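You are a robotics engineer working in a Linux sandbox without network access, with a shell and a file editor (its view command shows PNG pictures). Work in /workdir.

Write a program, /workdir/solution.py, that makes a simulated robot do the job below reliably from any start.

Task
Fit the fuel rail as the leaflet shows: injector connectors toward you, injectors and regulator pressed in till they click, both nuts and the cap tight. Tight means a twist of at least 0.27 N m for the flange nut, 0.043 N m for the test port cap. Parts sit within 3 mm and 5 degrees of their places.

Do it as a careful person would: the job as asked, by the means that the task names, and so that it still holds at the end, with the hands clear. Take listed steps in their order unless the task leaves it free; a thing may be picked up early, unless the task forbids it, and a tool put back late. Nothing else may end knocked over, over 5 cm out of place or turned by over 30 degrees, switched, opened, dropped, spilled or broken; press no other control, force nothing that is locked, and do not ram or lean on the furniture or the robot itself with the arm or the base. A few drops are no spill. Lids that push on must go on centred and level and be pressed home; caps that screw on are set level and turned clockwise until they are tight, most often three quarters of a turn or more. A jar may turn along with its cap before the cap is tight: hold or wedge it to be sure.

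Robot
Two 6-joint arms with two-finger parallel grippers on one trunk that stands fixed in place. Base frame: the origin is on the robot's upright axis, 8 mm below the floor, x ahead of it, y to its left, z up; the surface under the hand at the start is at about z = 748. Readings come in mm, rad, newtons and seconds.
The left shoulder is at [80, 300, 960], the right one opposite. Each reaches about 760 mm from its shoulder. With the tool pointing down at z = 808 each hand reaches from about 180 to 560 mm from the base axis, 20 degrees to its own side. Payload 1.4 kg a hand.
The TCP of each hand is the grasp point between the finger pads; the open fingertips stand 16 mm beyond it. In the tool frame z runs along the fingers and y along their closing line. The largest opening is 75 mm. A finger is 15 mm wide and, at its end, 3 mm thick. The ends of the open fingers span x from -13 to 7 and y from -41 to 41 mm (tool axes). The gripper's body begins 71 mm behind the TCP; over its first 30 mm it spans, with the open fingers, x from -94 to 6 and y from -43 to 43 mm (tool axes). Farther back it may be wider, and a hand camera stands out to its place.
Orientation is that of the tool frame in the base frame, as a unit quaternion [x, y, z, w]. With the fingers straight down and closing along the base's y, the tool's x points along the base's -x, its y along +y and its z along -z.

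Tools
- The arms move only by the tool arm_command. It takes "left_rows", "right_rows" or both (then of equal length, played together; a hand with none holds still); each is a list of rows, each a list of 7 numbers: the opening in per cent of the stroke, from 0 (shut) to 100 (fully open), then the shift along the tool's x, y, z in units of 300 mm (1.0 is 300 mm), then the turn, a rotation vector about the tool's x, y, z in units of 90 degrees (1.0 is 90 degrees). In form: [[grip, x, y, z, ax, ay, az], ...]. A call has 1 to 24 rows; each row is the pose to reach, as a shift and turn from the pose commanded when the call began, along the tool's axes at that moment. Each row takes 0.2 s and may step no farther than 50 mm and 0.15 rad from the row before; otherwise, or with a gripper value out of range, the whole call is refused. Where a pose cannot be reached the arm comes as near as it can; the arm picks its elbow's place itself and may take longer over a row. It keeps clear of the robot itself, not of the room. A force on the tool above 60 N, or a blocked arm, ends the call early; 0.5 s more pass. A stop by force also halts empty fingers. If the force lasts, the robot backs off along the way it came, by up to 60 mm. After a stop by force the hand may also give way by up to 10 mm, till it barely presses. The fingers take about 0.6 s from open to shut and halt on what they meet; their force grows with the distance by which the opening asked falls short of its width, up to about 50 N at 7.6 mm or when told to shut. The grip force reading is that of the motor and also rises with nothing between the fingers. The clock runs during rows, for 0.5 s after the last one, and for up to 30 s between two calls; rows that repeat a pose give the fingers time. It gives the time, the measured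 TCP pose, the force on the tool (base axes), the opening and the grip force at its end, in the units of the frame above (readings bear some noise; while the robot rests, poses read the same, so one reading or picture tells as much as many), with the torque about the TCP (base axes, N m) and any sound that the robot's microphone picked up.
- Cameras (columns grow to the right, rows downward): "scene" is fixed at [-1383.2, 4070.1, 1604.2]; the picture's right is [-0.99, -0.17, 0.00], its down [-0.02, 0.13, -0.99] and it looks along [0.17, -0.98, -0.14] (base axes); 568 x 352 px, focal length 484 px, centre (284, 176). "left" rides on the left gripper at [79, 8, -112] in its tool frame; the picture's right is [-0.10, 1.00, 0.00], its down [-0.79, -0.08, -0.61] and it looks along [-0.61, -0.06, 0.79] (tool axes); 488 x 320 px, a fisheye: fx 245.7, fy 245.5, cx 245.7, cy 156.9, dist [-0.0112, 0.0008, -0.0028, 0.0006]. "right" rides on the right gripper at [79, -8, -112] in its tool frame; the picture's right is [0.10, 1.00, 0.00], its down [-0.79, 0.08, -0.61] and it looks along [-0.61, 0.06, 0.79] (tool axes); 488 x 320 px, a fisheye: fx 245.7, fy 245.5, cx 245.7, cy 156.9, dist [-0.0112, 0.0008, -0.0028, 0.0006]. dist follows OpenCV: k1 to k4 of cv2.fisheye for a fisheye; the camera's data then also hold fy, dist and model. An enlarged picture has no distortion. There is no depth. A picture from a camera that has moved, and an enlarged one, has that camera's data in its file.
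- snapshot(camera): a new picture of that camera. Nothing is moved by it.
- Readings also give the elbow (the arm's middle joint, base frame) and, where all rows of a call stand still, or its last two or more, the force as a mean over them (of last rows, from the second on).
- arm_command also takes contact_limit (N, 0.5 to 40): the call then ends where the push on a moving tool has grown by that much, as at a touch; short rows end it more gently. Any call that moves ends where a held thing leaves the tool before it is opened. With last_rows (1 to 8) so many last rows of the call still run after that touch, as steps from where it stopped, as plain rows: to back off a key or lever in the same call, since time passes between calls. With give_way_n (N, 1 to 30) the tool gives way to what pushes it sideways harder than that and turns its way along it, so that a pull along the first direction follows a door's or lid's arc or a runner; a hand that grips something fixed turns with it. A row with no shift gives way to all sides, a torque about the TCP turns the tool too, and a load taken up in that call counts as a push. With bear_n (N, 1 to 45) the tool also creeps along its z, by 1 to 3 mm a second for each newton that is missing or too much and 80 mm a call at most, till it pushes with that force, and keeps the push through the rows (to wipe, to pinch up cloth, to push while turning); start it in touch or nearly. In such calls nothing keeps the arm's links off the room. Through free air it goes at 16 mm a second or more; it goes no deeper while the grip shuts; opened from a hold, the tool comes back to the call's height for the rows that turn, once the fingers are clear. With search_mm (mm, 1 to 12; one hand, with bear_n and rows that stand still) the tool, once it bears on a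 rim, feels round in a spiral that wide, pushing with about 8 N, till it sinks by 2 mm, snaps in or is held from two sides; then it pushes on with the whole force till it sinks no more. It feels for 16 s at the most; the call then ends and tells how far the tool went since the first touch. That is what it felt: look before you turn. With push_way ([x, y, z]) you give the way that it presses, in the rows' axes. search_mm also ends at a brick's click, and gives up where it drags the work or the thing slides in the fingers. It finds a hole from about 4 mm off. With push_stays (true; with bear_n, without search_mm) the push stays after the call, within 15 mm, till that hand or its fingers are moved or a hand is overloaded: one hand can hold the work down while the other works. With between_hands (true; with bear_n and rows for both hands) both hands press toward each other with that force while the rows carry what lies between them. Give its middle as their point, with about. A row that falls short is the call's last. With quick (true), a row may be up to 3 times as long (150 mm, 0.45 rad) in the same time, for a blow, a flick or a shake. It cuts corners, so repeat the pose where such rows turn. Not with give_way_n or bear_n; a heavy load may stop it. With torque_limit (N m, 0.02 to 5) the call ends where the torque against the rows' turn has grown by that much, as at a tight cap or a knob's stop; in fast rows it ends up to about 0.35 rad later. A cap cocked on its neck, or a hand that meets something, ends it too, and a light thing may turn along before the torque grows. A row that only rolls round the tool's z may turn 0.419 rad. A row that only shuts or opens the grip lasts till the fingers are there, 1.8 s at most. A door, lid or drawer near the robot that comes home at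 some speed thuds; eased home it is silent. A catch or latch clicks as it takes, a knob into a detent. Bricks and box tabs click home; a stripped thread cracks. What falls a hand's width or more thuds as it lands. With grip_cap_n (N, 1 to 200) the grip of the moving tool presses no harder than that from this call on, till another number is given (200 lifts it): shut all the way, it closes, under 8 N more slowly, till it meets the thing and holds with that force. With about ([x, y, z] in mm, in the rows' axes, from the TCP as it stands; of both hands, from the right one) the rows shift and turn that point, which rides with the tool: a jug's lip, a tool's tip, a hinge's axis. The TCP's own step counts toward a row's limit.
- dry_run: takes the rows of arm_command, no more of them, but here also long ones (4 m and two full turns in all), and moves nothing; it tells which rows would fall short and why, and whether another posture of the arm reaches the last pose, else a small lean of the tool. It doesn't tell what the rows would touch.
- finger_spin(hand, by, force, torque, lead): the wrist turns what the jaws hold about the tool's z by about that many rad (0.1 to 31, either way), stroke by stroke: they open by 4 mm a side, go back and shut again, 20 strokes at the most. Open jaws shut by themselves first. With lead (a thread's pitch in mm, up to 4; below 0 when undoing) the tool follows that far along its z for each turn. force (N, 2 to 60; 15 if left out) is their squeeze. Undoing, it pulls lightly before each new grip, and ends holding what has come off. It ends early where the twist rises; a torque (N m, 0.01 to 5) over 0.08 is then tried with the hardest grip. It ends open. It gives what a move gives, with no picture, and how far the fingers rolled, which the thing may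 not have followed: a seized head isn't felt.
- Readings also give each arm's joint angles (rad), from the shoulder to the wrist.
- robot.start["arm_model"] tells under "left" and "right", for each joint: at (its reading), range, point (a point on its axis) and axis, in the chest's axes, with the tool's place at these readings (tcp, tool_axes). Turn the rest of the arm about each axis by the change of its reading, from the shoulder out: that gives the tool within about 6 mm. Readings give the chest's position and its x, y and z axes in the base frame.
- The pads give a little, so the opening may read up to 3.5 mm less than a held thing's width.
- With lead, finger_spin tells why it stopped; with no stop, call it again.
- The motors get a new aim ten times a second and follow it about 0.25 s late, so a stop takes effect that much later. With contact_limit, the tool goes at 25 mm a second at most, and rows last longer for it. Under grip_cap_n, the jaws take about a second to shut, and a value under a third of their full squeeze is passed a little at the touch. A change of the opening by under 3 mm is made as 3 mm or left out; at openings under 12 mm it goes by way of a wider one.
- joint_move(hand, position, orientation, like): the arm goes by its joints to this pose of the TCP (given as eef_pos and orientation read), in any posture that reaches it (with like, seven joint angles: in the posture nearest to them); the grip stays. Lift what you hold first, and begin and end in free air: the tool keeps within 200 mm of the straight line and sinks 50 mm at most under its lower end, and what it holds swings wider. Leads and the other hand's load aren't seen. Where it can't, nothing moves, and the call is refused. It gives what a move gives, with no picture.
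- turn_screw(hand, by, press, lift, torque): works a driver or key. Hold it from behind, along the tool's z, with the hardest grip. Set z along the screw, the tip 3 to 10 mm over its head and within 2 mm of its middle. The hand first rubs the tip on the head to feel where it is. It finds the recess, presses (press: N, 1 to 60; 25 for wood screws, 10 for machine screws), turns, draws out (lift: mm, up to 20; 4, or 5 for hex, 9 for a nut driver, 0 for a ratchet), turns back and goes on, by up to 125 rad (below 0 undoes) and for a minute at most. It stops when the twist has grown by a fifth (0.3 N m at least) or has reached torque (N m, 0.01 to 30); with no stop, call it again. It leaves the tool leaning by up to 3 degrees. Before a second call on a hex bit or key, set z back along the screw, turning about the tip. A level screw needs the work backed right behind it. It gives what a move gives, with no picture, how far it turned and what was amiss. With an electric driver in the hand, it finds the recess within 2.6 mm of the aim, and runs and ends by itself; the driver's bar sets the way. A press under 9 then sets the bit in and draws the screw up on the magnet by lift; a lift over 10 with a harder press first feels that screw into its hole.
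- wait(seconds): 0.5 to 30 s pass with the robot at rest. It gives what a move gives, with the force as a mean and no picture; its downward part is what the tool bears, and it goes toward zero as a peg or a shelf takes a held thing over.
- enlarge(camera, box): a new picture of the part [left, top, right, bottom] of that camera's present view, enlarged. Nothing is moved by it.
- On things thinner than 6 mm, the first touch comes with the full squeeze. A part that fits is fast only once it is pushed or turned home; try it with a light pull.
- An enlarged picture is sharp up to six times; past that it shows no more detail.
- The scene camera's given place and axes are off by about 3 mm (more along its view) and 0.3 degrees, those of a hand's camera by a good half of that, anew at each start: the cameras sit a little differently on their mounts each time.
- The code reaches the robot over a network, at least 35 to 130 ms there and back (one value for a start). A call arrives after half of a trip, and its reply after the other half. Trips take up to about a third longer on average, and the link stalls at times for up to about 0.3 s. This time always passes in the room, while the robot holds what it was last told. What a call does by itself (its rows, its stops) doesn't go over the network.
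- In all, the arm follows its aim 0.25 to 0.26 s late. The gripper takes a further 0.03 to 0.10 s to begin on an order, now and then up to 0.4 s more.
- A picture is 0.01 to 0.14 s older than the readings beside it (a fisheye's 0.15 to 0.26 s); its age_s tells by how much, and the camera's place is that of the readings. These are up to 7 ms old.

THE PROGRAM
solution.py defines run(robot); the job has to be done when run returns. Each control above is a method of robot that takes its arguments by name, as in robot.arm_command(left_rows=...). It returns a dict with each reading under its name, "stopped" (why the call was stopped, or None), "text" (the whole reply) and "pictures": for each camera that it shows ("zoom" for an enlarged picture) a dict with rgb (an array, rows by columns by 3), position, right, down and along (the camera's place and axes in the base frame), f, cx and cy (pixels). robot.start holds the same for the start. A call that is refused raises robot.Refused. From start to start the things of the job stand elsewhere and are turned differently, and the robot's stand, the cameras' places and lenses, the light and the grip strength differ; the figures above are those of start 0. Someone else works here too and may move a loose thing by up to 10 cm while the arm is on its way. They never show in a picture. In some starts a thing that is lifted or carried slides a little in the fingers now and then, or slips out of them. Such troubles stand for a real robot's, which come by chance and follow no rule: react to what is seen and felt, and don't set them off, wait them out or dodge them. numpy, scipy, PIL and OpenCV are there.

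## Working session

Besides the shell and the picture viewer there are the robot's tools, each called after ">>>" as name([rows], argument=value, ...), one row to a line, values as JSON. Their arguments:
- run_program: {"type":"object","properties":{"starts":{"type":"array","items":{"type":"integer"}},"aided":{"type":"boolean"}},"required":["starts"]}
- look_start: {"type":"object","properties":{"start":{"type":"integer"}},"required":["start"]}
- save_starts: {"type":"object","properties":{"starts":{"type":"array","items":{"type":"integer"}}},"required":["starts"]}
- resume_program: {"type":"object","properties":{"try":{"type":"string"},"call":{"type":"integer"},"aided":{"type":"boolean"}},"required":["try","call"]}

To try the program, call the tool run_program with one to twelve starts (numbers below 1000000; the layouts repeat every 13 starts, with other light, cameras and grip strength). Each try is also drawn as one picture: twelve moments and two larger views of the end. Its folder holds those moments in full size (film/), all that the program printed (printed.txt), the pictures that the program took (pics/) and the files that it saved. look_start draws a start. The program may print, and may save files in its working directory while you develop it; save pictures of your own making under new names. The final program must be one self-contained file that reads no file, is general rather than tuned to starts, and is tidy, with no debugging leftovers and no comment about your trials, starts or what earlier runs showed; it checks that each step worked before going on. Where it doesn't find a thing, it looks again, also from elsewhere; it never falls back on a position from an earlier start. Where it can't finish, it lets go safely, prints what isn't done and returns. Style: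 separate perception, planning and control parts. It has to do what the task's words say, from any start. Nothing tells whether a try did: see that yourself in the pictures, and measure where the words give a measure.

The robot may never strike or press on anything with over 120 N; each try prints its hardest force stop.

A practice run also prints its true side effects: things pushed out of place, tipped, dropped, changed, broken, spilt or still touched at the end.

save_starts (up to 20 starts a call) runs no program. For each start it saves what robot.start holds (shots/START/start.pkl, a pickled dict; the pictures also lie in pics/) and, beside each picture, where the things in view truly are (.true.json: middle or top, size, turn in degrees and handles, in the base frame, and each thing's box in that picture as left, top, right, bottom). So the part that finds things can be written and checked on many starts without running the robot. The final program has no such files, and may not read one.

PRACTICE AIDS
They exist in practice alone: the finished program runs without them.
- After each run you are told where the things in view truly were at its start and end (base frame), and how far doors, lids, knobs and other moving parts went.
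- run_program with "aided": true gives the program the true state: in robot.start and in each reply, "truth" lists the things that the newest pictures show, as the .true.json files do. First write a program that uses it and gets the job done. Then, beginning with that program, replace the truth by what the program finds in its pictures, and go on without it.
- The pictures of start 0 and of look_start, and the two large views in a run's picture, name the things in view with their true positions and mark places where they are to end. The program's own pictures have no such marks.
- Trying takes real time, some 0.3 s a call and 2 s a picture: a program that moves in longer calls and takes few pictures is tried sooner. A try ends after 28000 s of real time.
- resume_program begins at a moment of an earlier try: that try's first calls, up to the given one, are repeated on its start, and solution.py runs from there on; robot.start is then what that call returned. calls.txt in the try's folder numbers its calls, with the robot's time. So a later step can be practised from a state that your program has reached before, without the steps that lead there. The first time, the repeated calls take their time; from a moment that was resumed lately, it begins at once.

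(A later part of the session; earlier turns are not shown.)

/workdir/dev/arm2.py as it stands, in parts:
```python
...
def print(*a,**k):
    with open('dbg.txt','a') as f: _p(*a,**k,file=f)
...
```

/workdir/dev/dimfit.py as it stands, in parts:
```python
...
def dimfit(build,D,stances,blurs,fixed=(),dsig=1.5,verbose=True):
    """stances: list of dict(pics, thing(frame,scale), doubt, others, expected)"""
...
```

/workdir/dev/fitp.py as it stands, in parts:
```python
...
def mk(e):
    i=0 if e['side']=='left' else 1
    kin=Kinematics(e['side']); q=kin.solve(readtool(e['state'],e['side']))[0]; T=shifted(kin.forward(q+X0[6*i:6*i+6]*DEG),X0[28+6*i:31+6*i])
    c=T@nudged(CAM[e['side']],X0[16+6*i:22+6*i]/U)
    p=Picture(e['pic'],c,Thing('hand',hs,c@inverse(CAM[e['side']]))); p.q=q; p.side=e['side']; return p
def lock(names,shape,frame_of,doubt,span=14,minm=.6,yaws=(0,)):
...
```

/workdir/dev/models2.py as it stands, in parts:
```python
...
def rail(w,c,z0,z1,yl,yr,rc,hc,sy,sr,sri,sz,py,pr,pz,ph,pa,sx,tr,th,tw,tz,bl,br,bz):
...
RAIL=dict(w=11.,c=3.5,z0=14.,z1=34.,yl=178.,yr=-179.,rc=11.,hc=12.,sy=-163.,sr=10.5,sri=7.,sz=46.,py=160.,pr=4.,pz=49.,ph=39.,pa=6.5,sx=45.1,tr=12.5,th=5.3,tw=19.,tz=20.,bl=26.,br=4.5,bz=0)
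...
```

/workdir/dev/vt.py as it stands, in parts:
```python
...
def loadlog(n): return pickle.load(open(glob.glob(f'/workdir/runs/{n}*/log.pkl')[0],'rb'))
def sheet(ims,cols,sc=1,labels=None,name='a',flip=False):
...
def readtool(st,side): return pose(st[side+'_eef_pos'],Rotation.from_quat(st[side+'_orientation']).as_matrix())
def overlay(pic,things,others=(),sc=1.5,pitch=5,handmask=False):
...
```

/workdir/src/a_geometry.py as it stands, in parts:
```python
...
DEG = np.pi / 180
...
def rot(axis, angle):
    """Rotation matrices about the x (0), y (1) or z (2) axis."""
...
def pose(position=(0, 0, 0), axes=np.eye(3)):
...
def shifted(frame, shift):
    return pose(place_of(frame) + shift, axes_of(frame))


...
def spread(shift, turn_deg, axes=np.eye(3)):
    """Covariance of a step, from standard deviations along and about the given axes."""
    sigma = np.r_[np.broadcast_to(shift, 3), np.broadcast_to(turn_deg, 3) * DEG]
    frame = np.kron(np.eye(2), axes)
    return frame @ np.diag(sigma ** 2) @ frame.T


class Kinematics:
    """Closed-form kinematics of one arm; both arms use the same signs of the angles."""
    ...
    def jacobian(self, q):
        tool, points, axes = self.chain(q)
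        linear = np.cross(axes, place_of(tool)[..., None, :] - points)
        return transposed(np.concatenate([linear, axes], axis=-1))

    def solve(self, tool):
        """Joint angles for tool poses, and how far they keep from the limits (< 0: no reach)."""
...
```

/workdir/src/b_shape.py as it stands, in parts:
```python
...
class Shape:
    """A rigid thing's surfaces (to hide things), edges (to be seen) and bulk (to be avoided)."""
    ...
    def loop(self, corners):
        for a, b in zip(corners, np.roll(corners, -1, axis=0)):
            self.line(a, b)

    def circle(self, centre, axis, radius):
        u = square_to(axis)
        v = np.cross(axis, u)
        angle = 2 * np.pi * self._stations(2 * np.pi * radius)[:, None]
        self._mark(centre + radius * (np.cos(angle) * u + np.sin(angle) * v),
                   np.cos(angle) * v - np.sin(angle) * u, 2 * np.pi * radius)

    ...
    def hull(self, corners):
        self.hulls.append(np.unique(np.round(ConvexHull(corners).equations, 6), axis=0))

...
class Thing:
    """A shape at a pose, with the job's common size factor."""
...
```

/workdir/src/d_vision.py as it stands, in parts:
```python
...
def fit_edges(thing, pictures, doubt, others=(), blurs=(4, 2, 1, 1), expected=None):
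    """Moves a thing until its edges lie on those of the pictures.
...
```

View /workdir/pics/a.png

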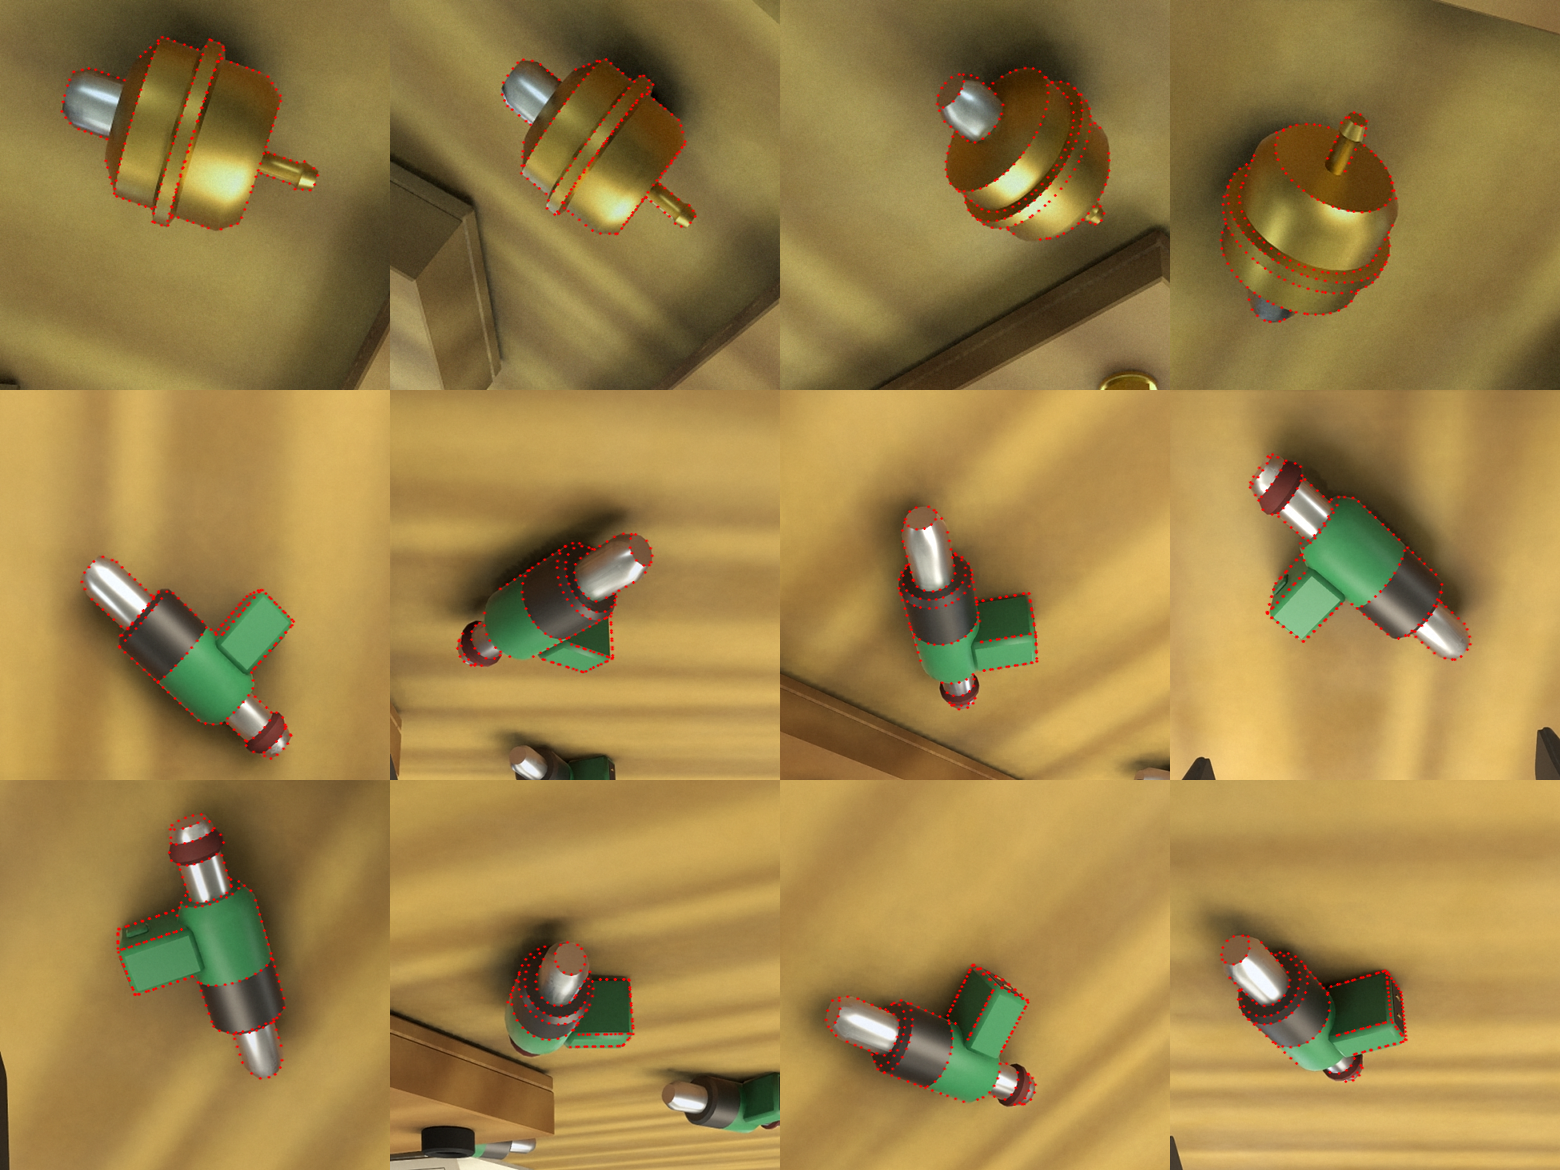

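```bash
cd /workdir && cat >> dev/models2.py <<'EOF'
REG=dict(r0=4.49,rs=6.37,z1=3.22,z2=11.90,rb0=10.63,rb=17.19,z3=16.16,z4=25.84,rf=19.84,z5=29.14,z6=39.77,rb2=17.08,rt=13.90,z7=44.21,rn=2.33,z8=53.12,rn2=3.15,rn3=2.08,h=57.17)
INJ=dict(r0=4.22,rn=6.36,z1=4.42,z2=19.32,rb0=9.55,rb=11.19,z3=20.93,z4=36.37,z5=54.84,rt=8.48,z6=58.88,ri=5.90,z7=69.54,ro=7.81,z8=71.63,z9=75.37,rh=4.91,h=78.91,cx=28.52,cy=8.51,c0=40.89,c1=54.72,cc=0.01)
EOF
cat > dev/fitq.py <<'EOF'
exec(open('/workdir/dev/fitp.py').read())
N=['railL','tabL','railR','tabR','rail']
fr=pose([399,-57,748],rot(2,5*DEG))
pics=[mk(e) for e in P if e['name']=='rail']
t=Thing('r',rail(**RAIL),fr)
best=max((fit_edges(t.at(shifted(fr,[dx,dy,0])),pics[:5],spread([4,4,1],[.5,.5,2]),blurs=(6,4,2)) for dx in(-10,0,10) for dy in(-10,0,10)),key=lambda f:f.match); print(best.match,best.thing.frame)
ST=lock(N,rail(**RAIL),lambda e:best.thing.frame,spread(1.2,.3),span=0,minm=.3)
D,st=dimfit(rail,RAIL,ST,(10,8,5,3,3,2,2,1.5),verbose=False,fixed=('bz',))
print(np.mean([s['thing'].frame for s in ST],0))
ims=[overlay(p,[s['thing']],sc=.85,pitch=10) for s in (ST[1],ST[2],ST[3],ST[6],ST[13],ST[14],ST[15],ST[17]) for p in s['pics'][:2]]
sheet(ims,4)
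EOF
python dev/fitq.py
```

```text
0.8716825086856095 [[  1.    -0.08   0.01 389.77]
 [  0.08   1.     0.   -61.55]
 [ -0.01  -0.     1.   747.82]
 [  0.     0.     0.     1.  ]]
['railL', 'tabL', 'railR', 'tabR', 'rail'] 20 of 20

dict(w=10.75,c=3.17,z0=14.87,z1=34.17,yl=180.36,yr=-180.27,rc=11.78,hc=15.48,sy=-160.93,sr=10.53,sri=7.28,sz=46.97,py=160.62,pr=4.05,pz=48.74,ph=39.69,pa=6.72,sx=45.19,tr=12.66,th=5.38,tw=17.20,tz=19.15,bl=23.49,br=4.34,bz=0.00)
weak: []
[[  1.    -0.08   0.01 390.19]
 [  0.08   1.     0.   -61.78]
 [ -0.01  -0.     1.   747.72]
 [  0.     0.     0.     1.  ]]
```

View /workdir/pics/a.png

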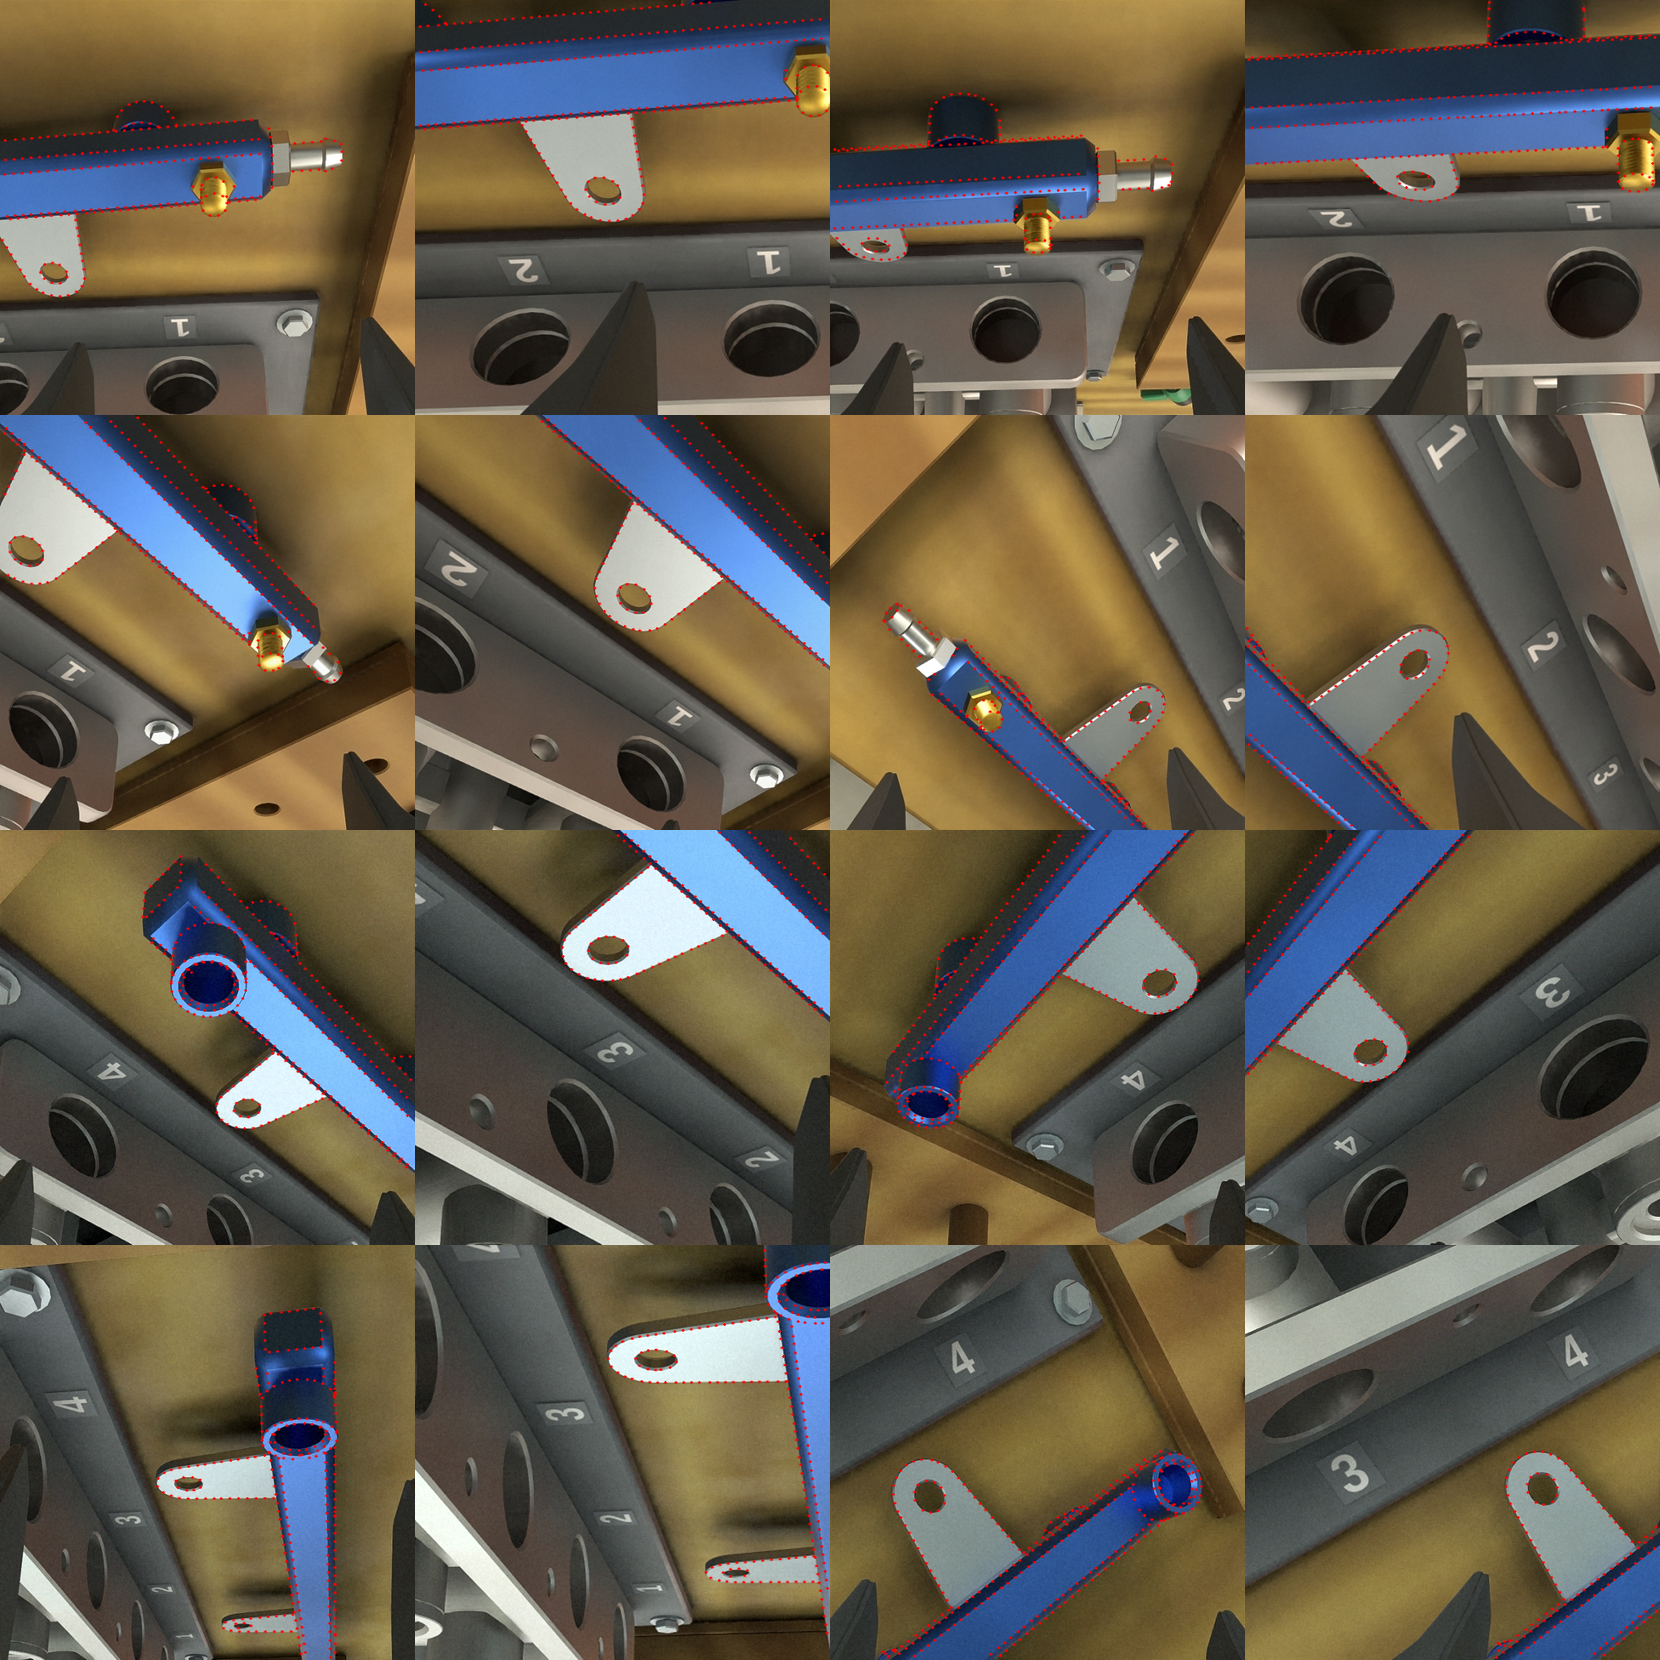

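```bash
cd /workdir && cat >> dev/models2.py <<'EOF'
RAIL=dict(w=10.75,c=3.17,z0=14.87,z1=34.17,yl=180.36,yr=-180.27,rc=11.78,hc=15.48,sy=-160.93,sr=10.53,sri=7.28,sz=46.97,py=160.62,pr=4.05,pz=48.74,ph=39.69,pa=6.72,sx=45.19,tr=12.66,th=5.38,tw=17.20,tz=19.15,bl=23.49,br=4.34,bz=0.00)
def block(n,lx,ly,h,c,hy,hx,hp,hr,hc):
    s=Shape(); s.hull([(x*(lx-e),y*(ly-e),z) for z,e in((0,0),(h-c,0),(h,c)) for x in(-1,1) for y in(-1,1)])
    for z,e in((0,0),(h-c,0),(h,c)): s.loop(np.array([(x*(lx-e),y*(ly-e),z) for x,y in((-1,-1),(1,-1),(1,1),(-1,1))]))
    for k in range(n): s.circle(np.array([hx+k*hp,hy,h]),Z,hr)
    return s
EOF
cat > dev/fitq.py <<'EOF'
exec(open('/workdir/dev/fitp.py').read())
for t in [e for e in P if e['name']=='driver'][0]['truth']+[e for e in P if e['name']=='iblock'][0]['truth']:
    if 'seal' not in t['name'] and 'nut'!=t['name'][-3:]: print(t)
ims=[]
for nm,n,c,yaw,D in(('iblock',4,[482,236,748],2,dict(lx=133.5,ly=69.5,h=29,c=1,hy=-34,hx=-96,hp=64,hr=7,hc=0)),('pblock',1,[511,-332,748],3,dict(lx=133.5,ly=69.5,h=22,c=1,hy=34,hx=32,hp=64,hr=7,hc=0))):
    b=lambda **k: block(n,**k)
    ST=lock([nm],b(**D),lambda e:pose(c,rot(2,yaw*DEG)),spread(1.2,.3),span=0,minm=.3)
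    D,st=dimfit(b,D,ST,(5,3,3,2,2,1.5),verbose=False,fixed=('hc',)); print(np.mean([s['thing'].frame for s in ST],0))
    ims+=[overlay(s['pics'][0],[s['thing']],sc=.85,pitch=10) for s in ST[:4]]
ims+=[cv2.resize(e['pic']['rgb'],None,fx=.85,fy=.85) for e in P if e['name']=='driver'][:4]
sheet(ims,4)
EOF
python dev/fitq.py
```

```text
{'name': 'fuel rail', 'centre': [411.0, -49.0, 773.0], 'size': [383.0, 69.0, 49.0], 'yaw': -85.0, 'tilt': 0, 'foot_top_z': [748.0, 798.0]}
{'name': 'rail spacer', 'centre': [414.0, -302.0, 783.0], 'size': [19.0, 19.0, 27.0], 'yaw': -87.0, 'tilt': 0, 'foot_top_z': [770.0, 797.0]}
{'name': 'rail spacer', 'centre': [478.0, -300.0, 783.0], 'size': [19.0, 19.0, 27.0], 'yaw': -87.0, 'tilt': 0, 'foot_top_z': [770.0, 797.0]}
{'name': 'green injector', 'centre': [504.0, 381.0, 759.0], 'size': [22.0, 40.0, 79.0], 'yaw': 49.0, 'tilt': 90, 'foot_top_z': [747.0, 771.0]}
{'name': 'green injector', 'centre': [665.0, 383.0, 759.0], 'size': [22.0, 40.0, 79.0], 'yaw': 112.0, 'tilt': 90, 'foot_top_z': [747.0, 771.0]}
{'name': 'green injector', 'centre': [682.0, 211.0, 759.0], 'size': [22.0, 40.0, 79.0], 'yaw': -63.0, 'tilt': 90, 'foot_top_z': [747.0, 771.0]}
{'name': 'pressure regulator', 'centre': [384.0, -466.0, 768.0], 'size': [40.0, 40.0, 57.0], 'yaw': 94.0, 'tilt': 90, 'foot_top_z': [748.0, 788.0]}
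{'name': 'test port cap', 'centre': [550.0, -365.0, 778.0], 'size': [15.0, 15.0, 17.0], 'yaw': -87.0, 'tilt': 0, 'foot_top_z': [770.0, 787.0]}
{'name': 'nut driver', 'centre': [555.0, -497.0, 826.0], 'size': [31.0, 27.0, 139.0], 'yaw': -66.0, 'tilt': 0, 'foot_top_z': [757.0, 896.0]}
{'name': 'rail parts block', 'centre': [511.0, -332.0, 763.0], 'size': [139.0, 267.0, 30.0], 'yaw': -87.0, 'tilt': 0, 'foot_top_z': [748.0, 778.0]}
{'name': 'fuel rail', 'centre': [411.0, -49.0, 773.0], 'size': [383.0, 69.0, 49.0], 'yaw': -85.0, 'tilt': 0, 'foot_top_z': [748.0, 798.0]}
{'name': 'rail spacer', 'centre': [414.0, -302.0, 783.0], 'size': [19.0, 19.0, 27.0], 'yaw': -87.0, 'tilt': 0, 'foot_top_z': [770.0, 797.0]}
{'name': 'rail spacer', 'centre': [478.0, -300.0, 783.0], 'size': [19.0, 19.0, 27.0], 'yaw': -87.0, 'tilt': 0, 'foot_top_z': [770.0, 797.0]}
{'name': 'green injector', 'centre': [504.0, 381.0, 759.0], 'size': [22.0, 40.0, 79.0], 'yaw': 49.0, 'tilt': 90, 'foot_top_z': [747.0, 771.0]}
{'name': 'green injector', 'centre': [663.0, 49.0, 768.0], 'size': [22.0, 40.0, 79.0], 'yaw': -10.0, 'tilt': 101, 'foot_top_z': [739.0, 797.0]}
{'name': 'green injector', 'centre': [665.0, 383.0, 759.0], 'size': [22.0, 40.0, 79.0], 'yaw': 112.0, 'tilt': 90, 'foot_top_z': [747.0, 771.0]}
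{'name': 'green injector', 'centre': [682.0, 211.0, 759.0], 'size': [22.0, 40.0, 79.0], 'yaw': -63.0, 'tilt': 90, 'foot_top_z': [747.0, 771.0]}
{'name': 'pressure regulator', 'centre': [384.0, -466.0, 768.0], 'size': [40.0, 40.0, 57.0], 'yaw': 94.0, 'tilt': 90, 'foot_top_z': [748.0, 788.0]}
{'name': 'test port cap', 'centre': [550.0, -365.0, 778.0], 'size': [15.0, 15.0, 17.0], 'yaw': -87.0, 'tilt': 0, 'foot_top_z': [770.0, 787.0]}
{'name': 'injector block', 'centre': [482.0, 236.0, 763.0], 'size': [139.0, 267.0, 29.0], 'yaw': -88.0, 'tilt': 0, 'foot_top_z': [748.0, 777.0]}
['iblock'] 12 of 12

dict(lx=133.99,ly=69.65,h=27.34,c=-0.00,hy=-26.84,hx=-96.43,hp=64.34,hr=6.65,hc=0.00)
weak: [('lx', 0.21), ('ly', 0.12), ('h', 0.12), ('hy', 0.13), ('hx', 0.22), ('hp', 0.13)]
[[  1.    -0.04   0.01 481.07]
 [  0.04   1.     0.   236.54]
 [ -0.01  -0.     1.   748.51]
 [  0.     0.     0.     1.  ]]
['pblock'] 10 of 10

dict(lx=133.43,ly=69.40,h=20.22,c=-0.01,hy=30.55,hx=36.14,hp=64.00,hr=6.46,hc=0.00)
weak: [('lx', 0.25), ('ly', 0.13), ('h', 0.13), ('hy', 0.56), ('hx', 0.63), ('hp', 1.5), ('hr', 0.43)]
[[   1.     -0.05    0.    510.91]
 [   0.05    1.      0.   -332.01]
 [  -0.     -0.      1.    747.75]
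 [   0.      0.      0.      1.  ]]
```

View /workdir/pics/a.png

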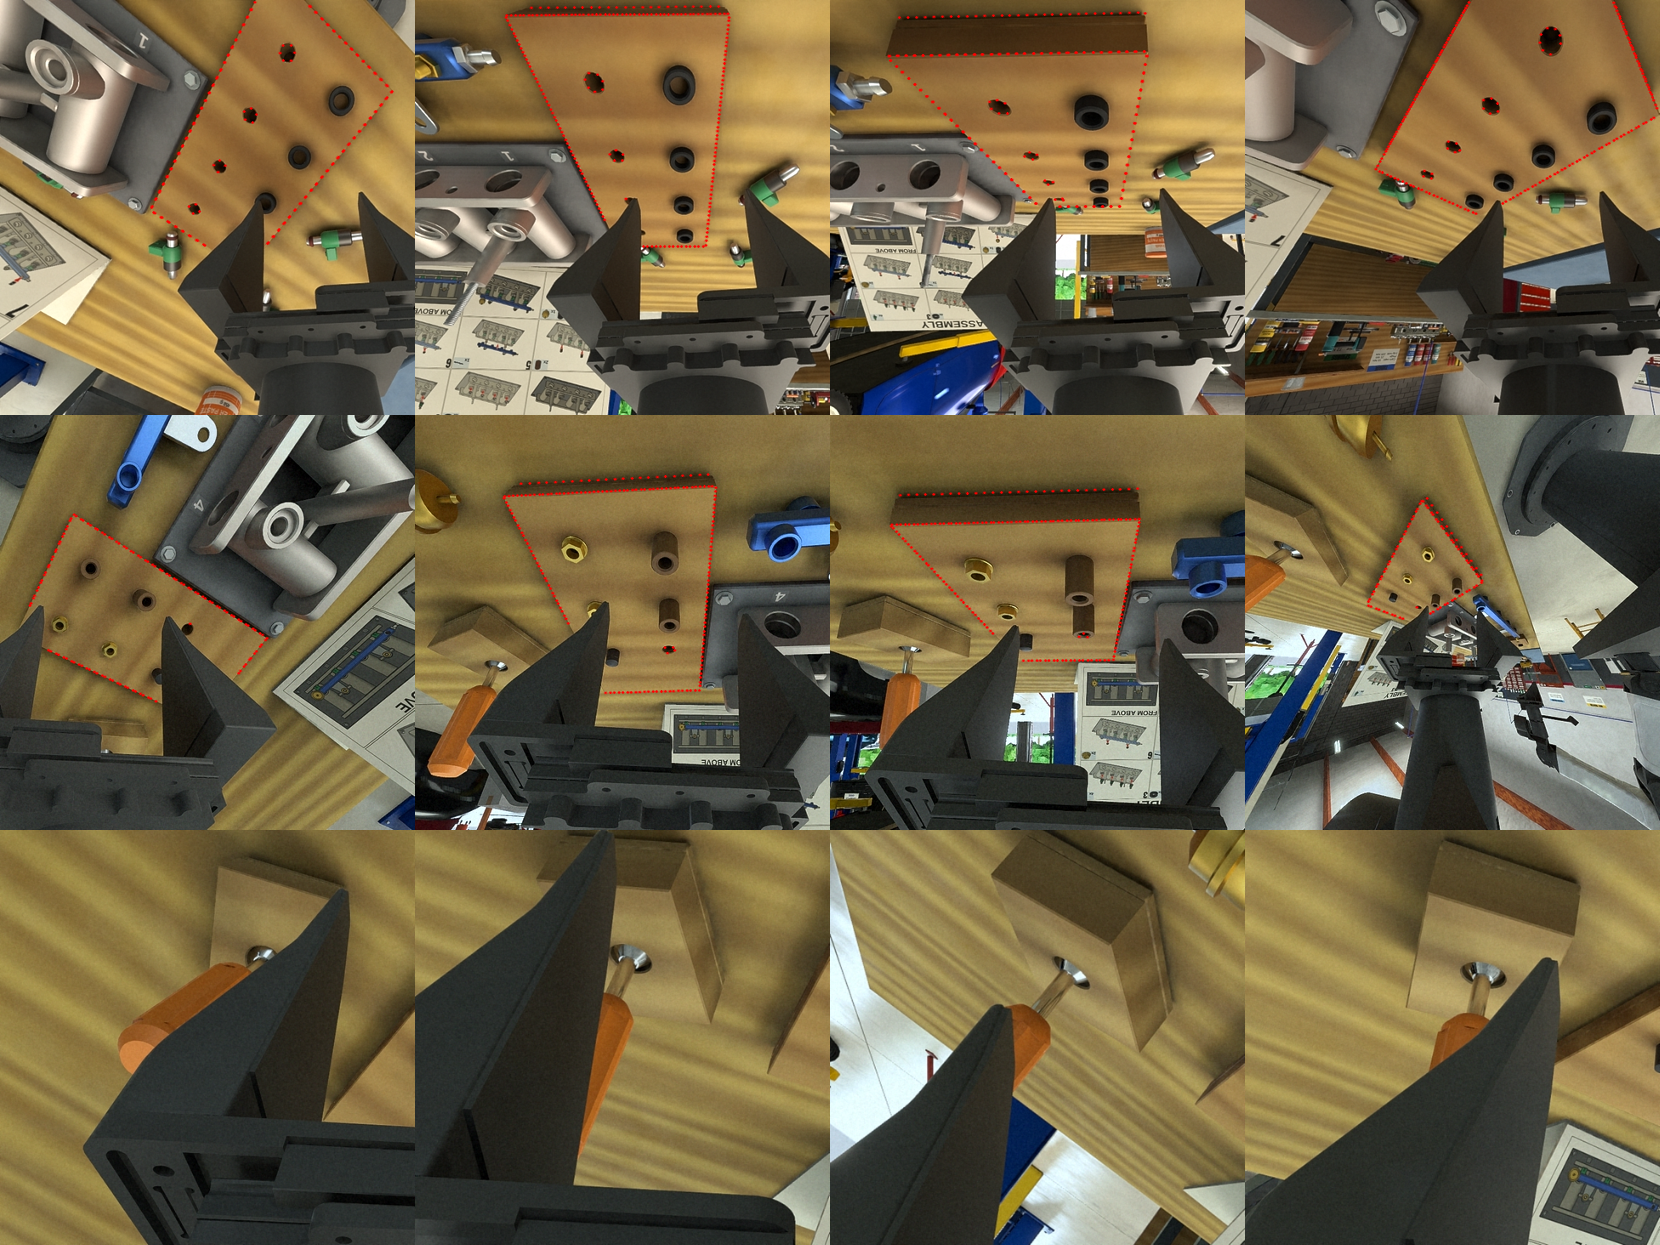

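```bash
cd /workdir
cat > dev/lag.py <<'EOF'
exec(open('/workdir/dev/vt.py').read())
L=[e for e in loadlog('013') if e['kind']=='move']
def cq(e,side):
    qj=np.array(e[side+'_joint angles']); sg=1 if side=='left' else -1
    return np.array([-sg*qj[0],qj[1],qj[3]-np.pi/2,qj[4],sg*(qj[5]-np.pi/2),-sg*qj[6]])
for side in('left','right'):
    k=Kinematics(side); E=[e for e in L if e['side']==side]; R=[]
    for a,b in zip(E[:-1],E[1:]):
        if side+'_mean force' not in b: continue
        qc=k.solve(b['cmd'])[0]; qm=k.solve(readtool(b,side))[0]; d=qc-k.solve(a['cmd'])[0]
        tau=k.jacobian(qm).T@np.r_[np.array(b[side+'_mean force'])/1000,b[side+'_wrist_torque']]
        R.append(np.r_[(qc-qm)/DEG,d/DEG,tau,(qm-cq(b,side))/DEG,qm])
    R=np.array(R); print(side,len(R),'q noise',R[:,18:24].std(0))
    for j in range(6):
        up=R[:,6+j]>2; dn=R[:,6+j]<-2
        c=np.polyfit(R[:,j],R[:,12+j],1)
        print(j,'up %.2f+-%.2f  dn %.2f+-%.2f'%(R[up,j].mean(),R[up,j].std(),R[dn,j].mean(),R[dn,j].std()),' tau=%.3f*lag+%.3f rms %.3f'%(*c,np.std(R[:,12+j]-np.polyval(c,R[:,j]))), ' tau up %.2f dn %.2f'%(R[up,12+j].mean(),R[dn,12+j].mean()))
    print(np.c_[R[:22,:6],R[:22,6:12].round()])
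EOF
python dev/lag.py
```

```text
left 44 q noise [0.04 0.07 0.12 0.1  0.07 0.05]
0 up 0.08+-0.11  dn -0.01+-0.10  tau=-0.827*lag+0.005 rms 0.288  tau up -0.22 dn 0.16
1 up 0.31+-0.28  dn -0.19+-0.24  tau=0.198*lag+0.078 rms 0.442  tau up 0.16 dn 0.15
2 up 0.07+-0.29  dn -0.40+-0.40  tau=-0.775*lag+0.218 rms 0.976  tau up -0.41 dn 1.36
3 up 0.63+-0.39  dn -0.60+-0.45  tau=0.525*lag+0.423 rms 0.708  tau up 1.01 dn -0.01
4 up 0.50+-0.07  dn -0.62+-0.16  tau=0.024*lag+-0.019 rms 0.119  tau up -0.02 dn -0.04
5 up 0.55+-0.18  dn -0.46+-0.19  tau=-0.173*lag+-0.004 rms 0.119  tau up -0.11 dn 0.08
[[   0.13    0.41   -0.15   -0.54   -0.73   -0.14    5.     16.     -7.     -1.     -6.    -20.  ]
 [  -0.17   -0.46    0.46   -0.93    0.49    0.32   -6.    -14.     35.    -34.      6.     14.  ]
 [   0.04   -0.05   -0.15   -0.63    0.2    -0.2    -1.     -5.     28.    -35.      1.     -0.  ]
 [   0.05    0.52   -0.69    0.91    0.48   -0.31   -3.     15.     -8.      6.      9.    -28.  ]
 [   0.02   -0.11    0.2    -0.52   -0.46    0.65    7.      4.      9.    -15.    -20.     55.  ]
 [  -0.02    0.36    0.25   -0.18   -0.68    0.69    5.     12.     -0.     -0.    -10.     25.  ]
 [  -0.13    0.19   -0.17   -0.28    0.52   -0.54   -8.      0.     10.    -14.     24.    -97.  ]
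 [  -0.1     0.49   -0.38   -0.03   -0.34    0.46   -1.      4.      8.    -13.     -9.     89.  ]
 [   0.02    0.22   -0.1    -0.17    0.47   -0.64    5.     10.     -1.     -1.      3.    -91.  ]
 [  -0.09   -0.27   -0.04   -0.17   -0.34    0.39   -3.     -2.      2.     -1.     -1.     47.  ]
 [   0.06    0.17   -0.06   -1.      0.49   -0.24   -8.    -12.     44.    -58.     26.    -75.  ]
 [  -0.08    0.25   -0.02   -0.53   -0.62    0.35   21.     10.      9.    -23.    -41.     33.  ]
 [  -0.11    0.03    0.26    0.12    0.5    -0.68  -13.     20.    -73.    101.     39.    -16.  ]
 [   0.03   -0.1     0.53   -0.82    0.6     0.58   -5.      9.     15.    -25.     10.     35.  ]
 [   0.11   -0.02   -0.     -0.42   -0.47   -0.6     9.      0.     13.    -23.    -13.    -36.  ]
 [   0.13    0.     -0.15   -0.61   -0.48    0.38    3.     -7.     30.    -31.     -3.      1.  ]
 [  -0.01    0.6    -0.66    0.79    0.35   -0.4    -6.     15.     -8.      1.     16.    -27.  ]
 [   0.17    0.61   -0.57    0.01   -0.87    0.87    7.      8.      1.     -4.    -25.     53.  ]
 [   0.06    0.5    -0.59    0.62    0.49   -0.5   -19.      6.     -1.      5.     29.    -86.  ]
 [  -0.06    0.26    0.09   -0.29   -0.58    0.57   16.      1.     17.    -22.    -10.     14.  ]
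 [  -0.05    0.11    0.     -0.36   -0.46    0.48   -1.      4.      7.     -9.     -9.     89.  ]
 [  -0.05    0.03    0.32   -0.42    0.24   -0.85    3.      4.      5.     -7.      1.   -103.  ]]
right 31 q noise [0.05 0.06 0.06 0.08 0.06 0.07]
0 up 0.12+-0.07  dn -0.04+-0.19  tau=-0.429*lag+0.003 rms 0.199  tau up -0.09 dn 0.06
1 up 0.22+-0.53  dn -0.33+-0.21  tau=0.071*lag+-0.036 rms 0.319  tau up -0.06 dn 0.01
2 up 0.23+-0.19  dn -0.29+-0.59  tau=-0.764*lag+0.141 rms 0.777  tau up -0.40 dn 1.11
3 up 0.72+-0.55  dn -0.48+-0.30  tau=0.515*lag+0.279 rms 0.506  tau up 0.80 dn -0.05
4 up 0.61+-0.24  dn -0.65+-0.15  tau=0.026*lag+-0.017 rms 0.107  tau up -0.01 dn -0.02
5 up 0.75+-0.13  dn -0.60+-0.19  tau=-0.106*lag+0.009 rms 0.075  tau up -0.07 dn 0.08
[[  -0.03   -0.18    0.46   -0.21    0.61    0.52   -1.      2.      6.     -6.      9.     30.  ]
 [   0.14   -0.02   -0.02   -0.63   -0.7    -0.56    9.     -3.     25.    -32.    -11.    -20.  ]
 [   0.12    0.12    0.28   -1.36   -0.48    0.53    3.     -4.     26.    -34.     -5.      1.  ]
 [  -0.23    0.15   -0.22    0.75    0.56   -0.71   -8.      9.     -3.      3.     15.    -29.  ]
 [   0.06    0.16   -0.19   -0.     -0.69    0.75   11.      8.      4.     -5.    -20.     60.  ]
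 [  -0.05    0.08    0.35   -0.45    0.78   -0.71  -17.      7.      9.    -14.     27.    -84.  ]
 [   0.16   -0.45    0.21   -0.31   -0.65   -0.25    8.     -5.      9.     -9.    -11.     -3.  ]
 [   0.04   -0.05    0.13   -0.22   -0.79   -0.39   20.     19.      5.     -8.    -24.     -0.  ]
 [  -0.11   -0.24    0.34   -1.07    0.78    0.7   -24.    -15.     41.    -64.     31.     41.  ]
 [   0.03    0.35   -0.16    0.22   -0.97    1.     20.     19.     -5.      1.    -39.     38.  ]
 [   0.27    0.24   -0.15    0.42    0.53   -0.19  -49.     12.    -58.     75.     54.    -69.  ]
 [   0.02   -0.21    0.68   -0.6     0.64    0.78   -6.      8.     12.    -16.      8.     25.  ]
 [   0.32   -0.42    0.28   -0.41   -0.6    -0.48    8.     -8.     27.    -31.     -7.    -21.  ]
 [  -0.17   -0.54    0.44   -0.86    0.07   -0.29   -0.     -5.     27.    -34.      0.     -0.  ]
 [  -0.14   -0.04   -0.14    0.55    0.82   -0.79   -3.     16.     -7.      4.     10.    -27.  ]
 [   0.12    0.23    0.16   -0.48   -0.63    0.65    7.      6.      9.    -13.    -17.     55.  ]
 [  -0.02    0.11   -0.08   -0.21    0.49   -0.42   -2.      8.      1.     -4.     11.    -71.  ]
 [   0.15   -0.39    0.07   -0.36   -0.45    0.67   -1.     -3.     19.    -20.    -10.     98.  ]
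 [   0.07   -0.06    0.26   -0.45    0.37   -0.56    4.     12.     -4.     -1.      1.   -111.  ]
 [  -0.08    0.1     0.1    -0.52    0.66    0.6    -8.      8.      5.     -7.      5.    104.  ]
 [   0.16   -0.63    0.26   -0.53   -0.52   -0.65   16.    -17.     46.    -60.    -22.    -29.  ]
 [  -0.16    0.22   -0.18    0.34    0.55   -0.84  -29.     27.    -78.     99.     42.    -43.  ]]
```

```bash
cd /workdir && cat > dev/t.py <<'EOF'
exec(open('/workdir/dev/vt.py').read())
for n in ('007_start0','008_start9'):
    L=loadlog(n); print(n,[(e.get('tag'),list(e.get('pictures',{}))) for e in L])
L=loadlog('007_start0')
names={}
for n in glob.glob('/workdir/runs/00[78]_*'):
    for e in pickle.load(open(n+'/log.pkl','rb')):
        for t in e.get('truth') or []: names.setdefault(t['name'],{})[n[-7:]]=t
print(list(names))
for k in names:
    if 'leaf' in k or 'stand' in k or 'sheet' in k or 'instr' in k:
        for n,t in names[k].items(): print(n,t)
P=[e for e in loadlog('013') if e['kind']=='pic' and e['name'] in('iblock','pblock')]
P9=[e for e in loadlog('009') if e['kind']=='pic']
sheet([P[i]['pic']['rgb'] for i in(4,6,8,10,17,19)]+[P9[i]['pic']['rgb'] for i in (1,31,61,91,121,151)],4,sc=.85,flip=True)
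EOF
python dev/t.py
```

```text
007_start0 [('start', ['scene', 'right', 'left']), ('left', ['left']), ('left', ['zoom']), ('left', ['zoom']), ('left', ['left']), ('left', ['zoom']), ('left', ['zoom']), ('left', ['left']), ('left', ['zoom']), ('left', ['zoom']), ('left', ['left']), ('left', ['zoom']), ('left', ['zoom']), ('right', ['right']), ('right', ['zoom']), ('right', ['zoom']), ('right', ['right']), ('right', ['zoom']), ('right', ['zoom']), ('right', ['right']), ('right', ['zoom']), ('right', ['zoom']), ('right', ['right']), ('right', ['zoom']), ('right', ['zoom'])]
008_start9 [('start', ['scene', 'right', 'left']), ('left', ['left']), ('left', ['zoom']), ('left', ['zoom']), ('left', ['left']), ('left', ['zoom']), ('left', ['zoom']), ('left', ['left']), ('left', ['zoom']), ('left', ['zoom']), ('left', ['left']), ('left', ['zoom']), ('left', ['zoom']), ('right', ['right']), ('right', ['zoom']), ('right', ['zoom']), ('right', ['right']), ('right', ['zoom']), ('right', ['zoom']), ('right', ['right']), ('right', ['zoom']), ('right', ['zoom']), ('right', ['right']), ('right', ['zoom']), ('right', ['zoom'])]
['injector seal', 'fuel rail', 'rail spacer', 'green injector', 'flange nut', 'pressure regulator', 'test port cap', 'injector block', 'rail parts block', 'leaflet', 'nut driver', 'nut driver stand']
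_start1 {'name': 'leaflet', 'centre': [705.0, -329.0, 882.0], 'size': [454.0, 208.0, 287.0], 'yaw': -91.0, 'tilt': 0, 'foot_top_z': [738.0, 1025.0]}
_start8 {'name': 'leaflet', 'centre': [851.0, -106.0, 864.0], 'size': [391.0, 179.0, 247.0], 'yaw': -113.0, 'tilt': 0, 'foot_top_z': [740.0, 987.0]}
_start7 {'name': 'leaflet', 'centre': [870.0, -59.0, 867.0], 'size': [403.0, 185.0, 254.0], 'yaw': -72.0, 'tilt': 0, 'foot_top_z': [740.0, 995.0]}
_start6 {'name': 'leaflet', 'centre': [819.0, -155.0, 889.0], 'size': [448.0, 205.0, 283.0], 'yaw': -102.0, 'tilt': 0, 'foot_top_z': [747.0, 1030.0]}
_start2 {'name': 'leaflet', 'centre': [818.0, -115.0, 876.0], 'size': [452.0, 207.0, 285.0], 'yaw': -99.0, 'tilt': 0, 'foot_top_z': [733.0, 1019.0]}
_start3 {'name': 'leaflet', 'centre': [787.0, -169.0, 873.0], 'size': [447.0, 205.0, 282.0], 'yaw': -90.0, 'tilt': 0, 'foot_top_z': [732.0, 1014.0]}
_start0 {'name': 'leaflet', 'centre': [846.0, -89.0, 892.0], 'size': [455.0, 209.0, 287.0], 'yaw': -94.0, 'tilt': 0, 'foot_top_z': [748.0, 1036.0]}
_start4 {'name': 'leaflet', 'centre': [867.0, -6.0, 887.0], 'size': [448.0, 205.0, 283.0], 'yaw': -88.0, 'tilt': 0, 'foot_top_z': [745.0, 1028.0]}
_start9 {'name': 'leaflet', 'centre': [788.0, 21.0, 870.0], 'size': [428.0, 196.0, 270.0], 'yaw': -81.0, 'tilt': 0, 'foot_top_z': [735.0, 1005.0]}
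_start5 {'name': 'nut driver stand', 'centre': [513.0, -484.0, 747.0], 'size': [60.0, 93.0, 32.0], 'yaw': -79.0, 'tilt': 0, 'foot_top_z': [732.0, 763.0]}
_start4 {'name': 'nut driver stand', 'centre': [462.0, -475.0, 764.0], 'size': [68.0, 107.0, 36.0], 'yaw': -104.0, 'tilt': 0, 'foot_top_z': [745.0, 782.0]}
_start9 {'name': 'nut driver stand', 'centre': [463.0, -421.0, 751.0], 'size': [60.0, 94.0, 32.0], 'yaw': -109.0, 'tilt': 0, 'foot_top_z': [735.0, 767.0]}
```

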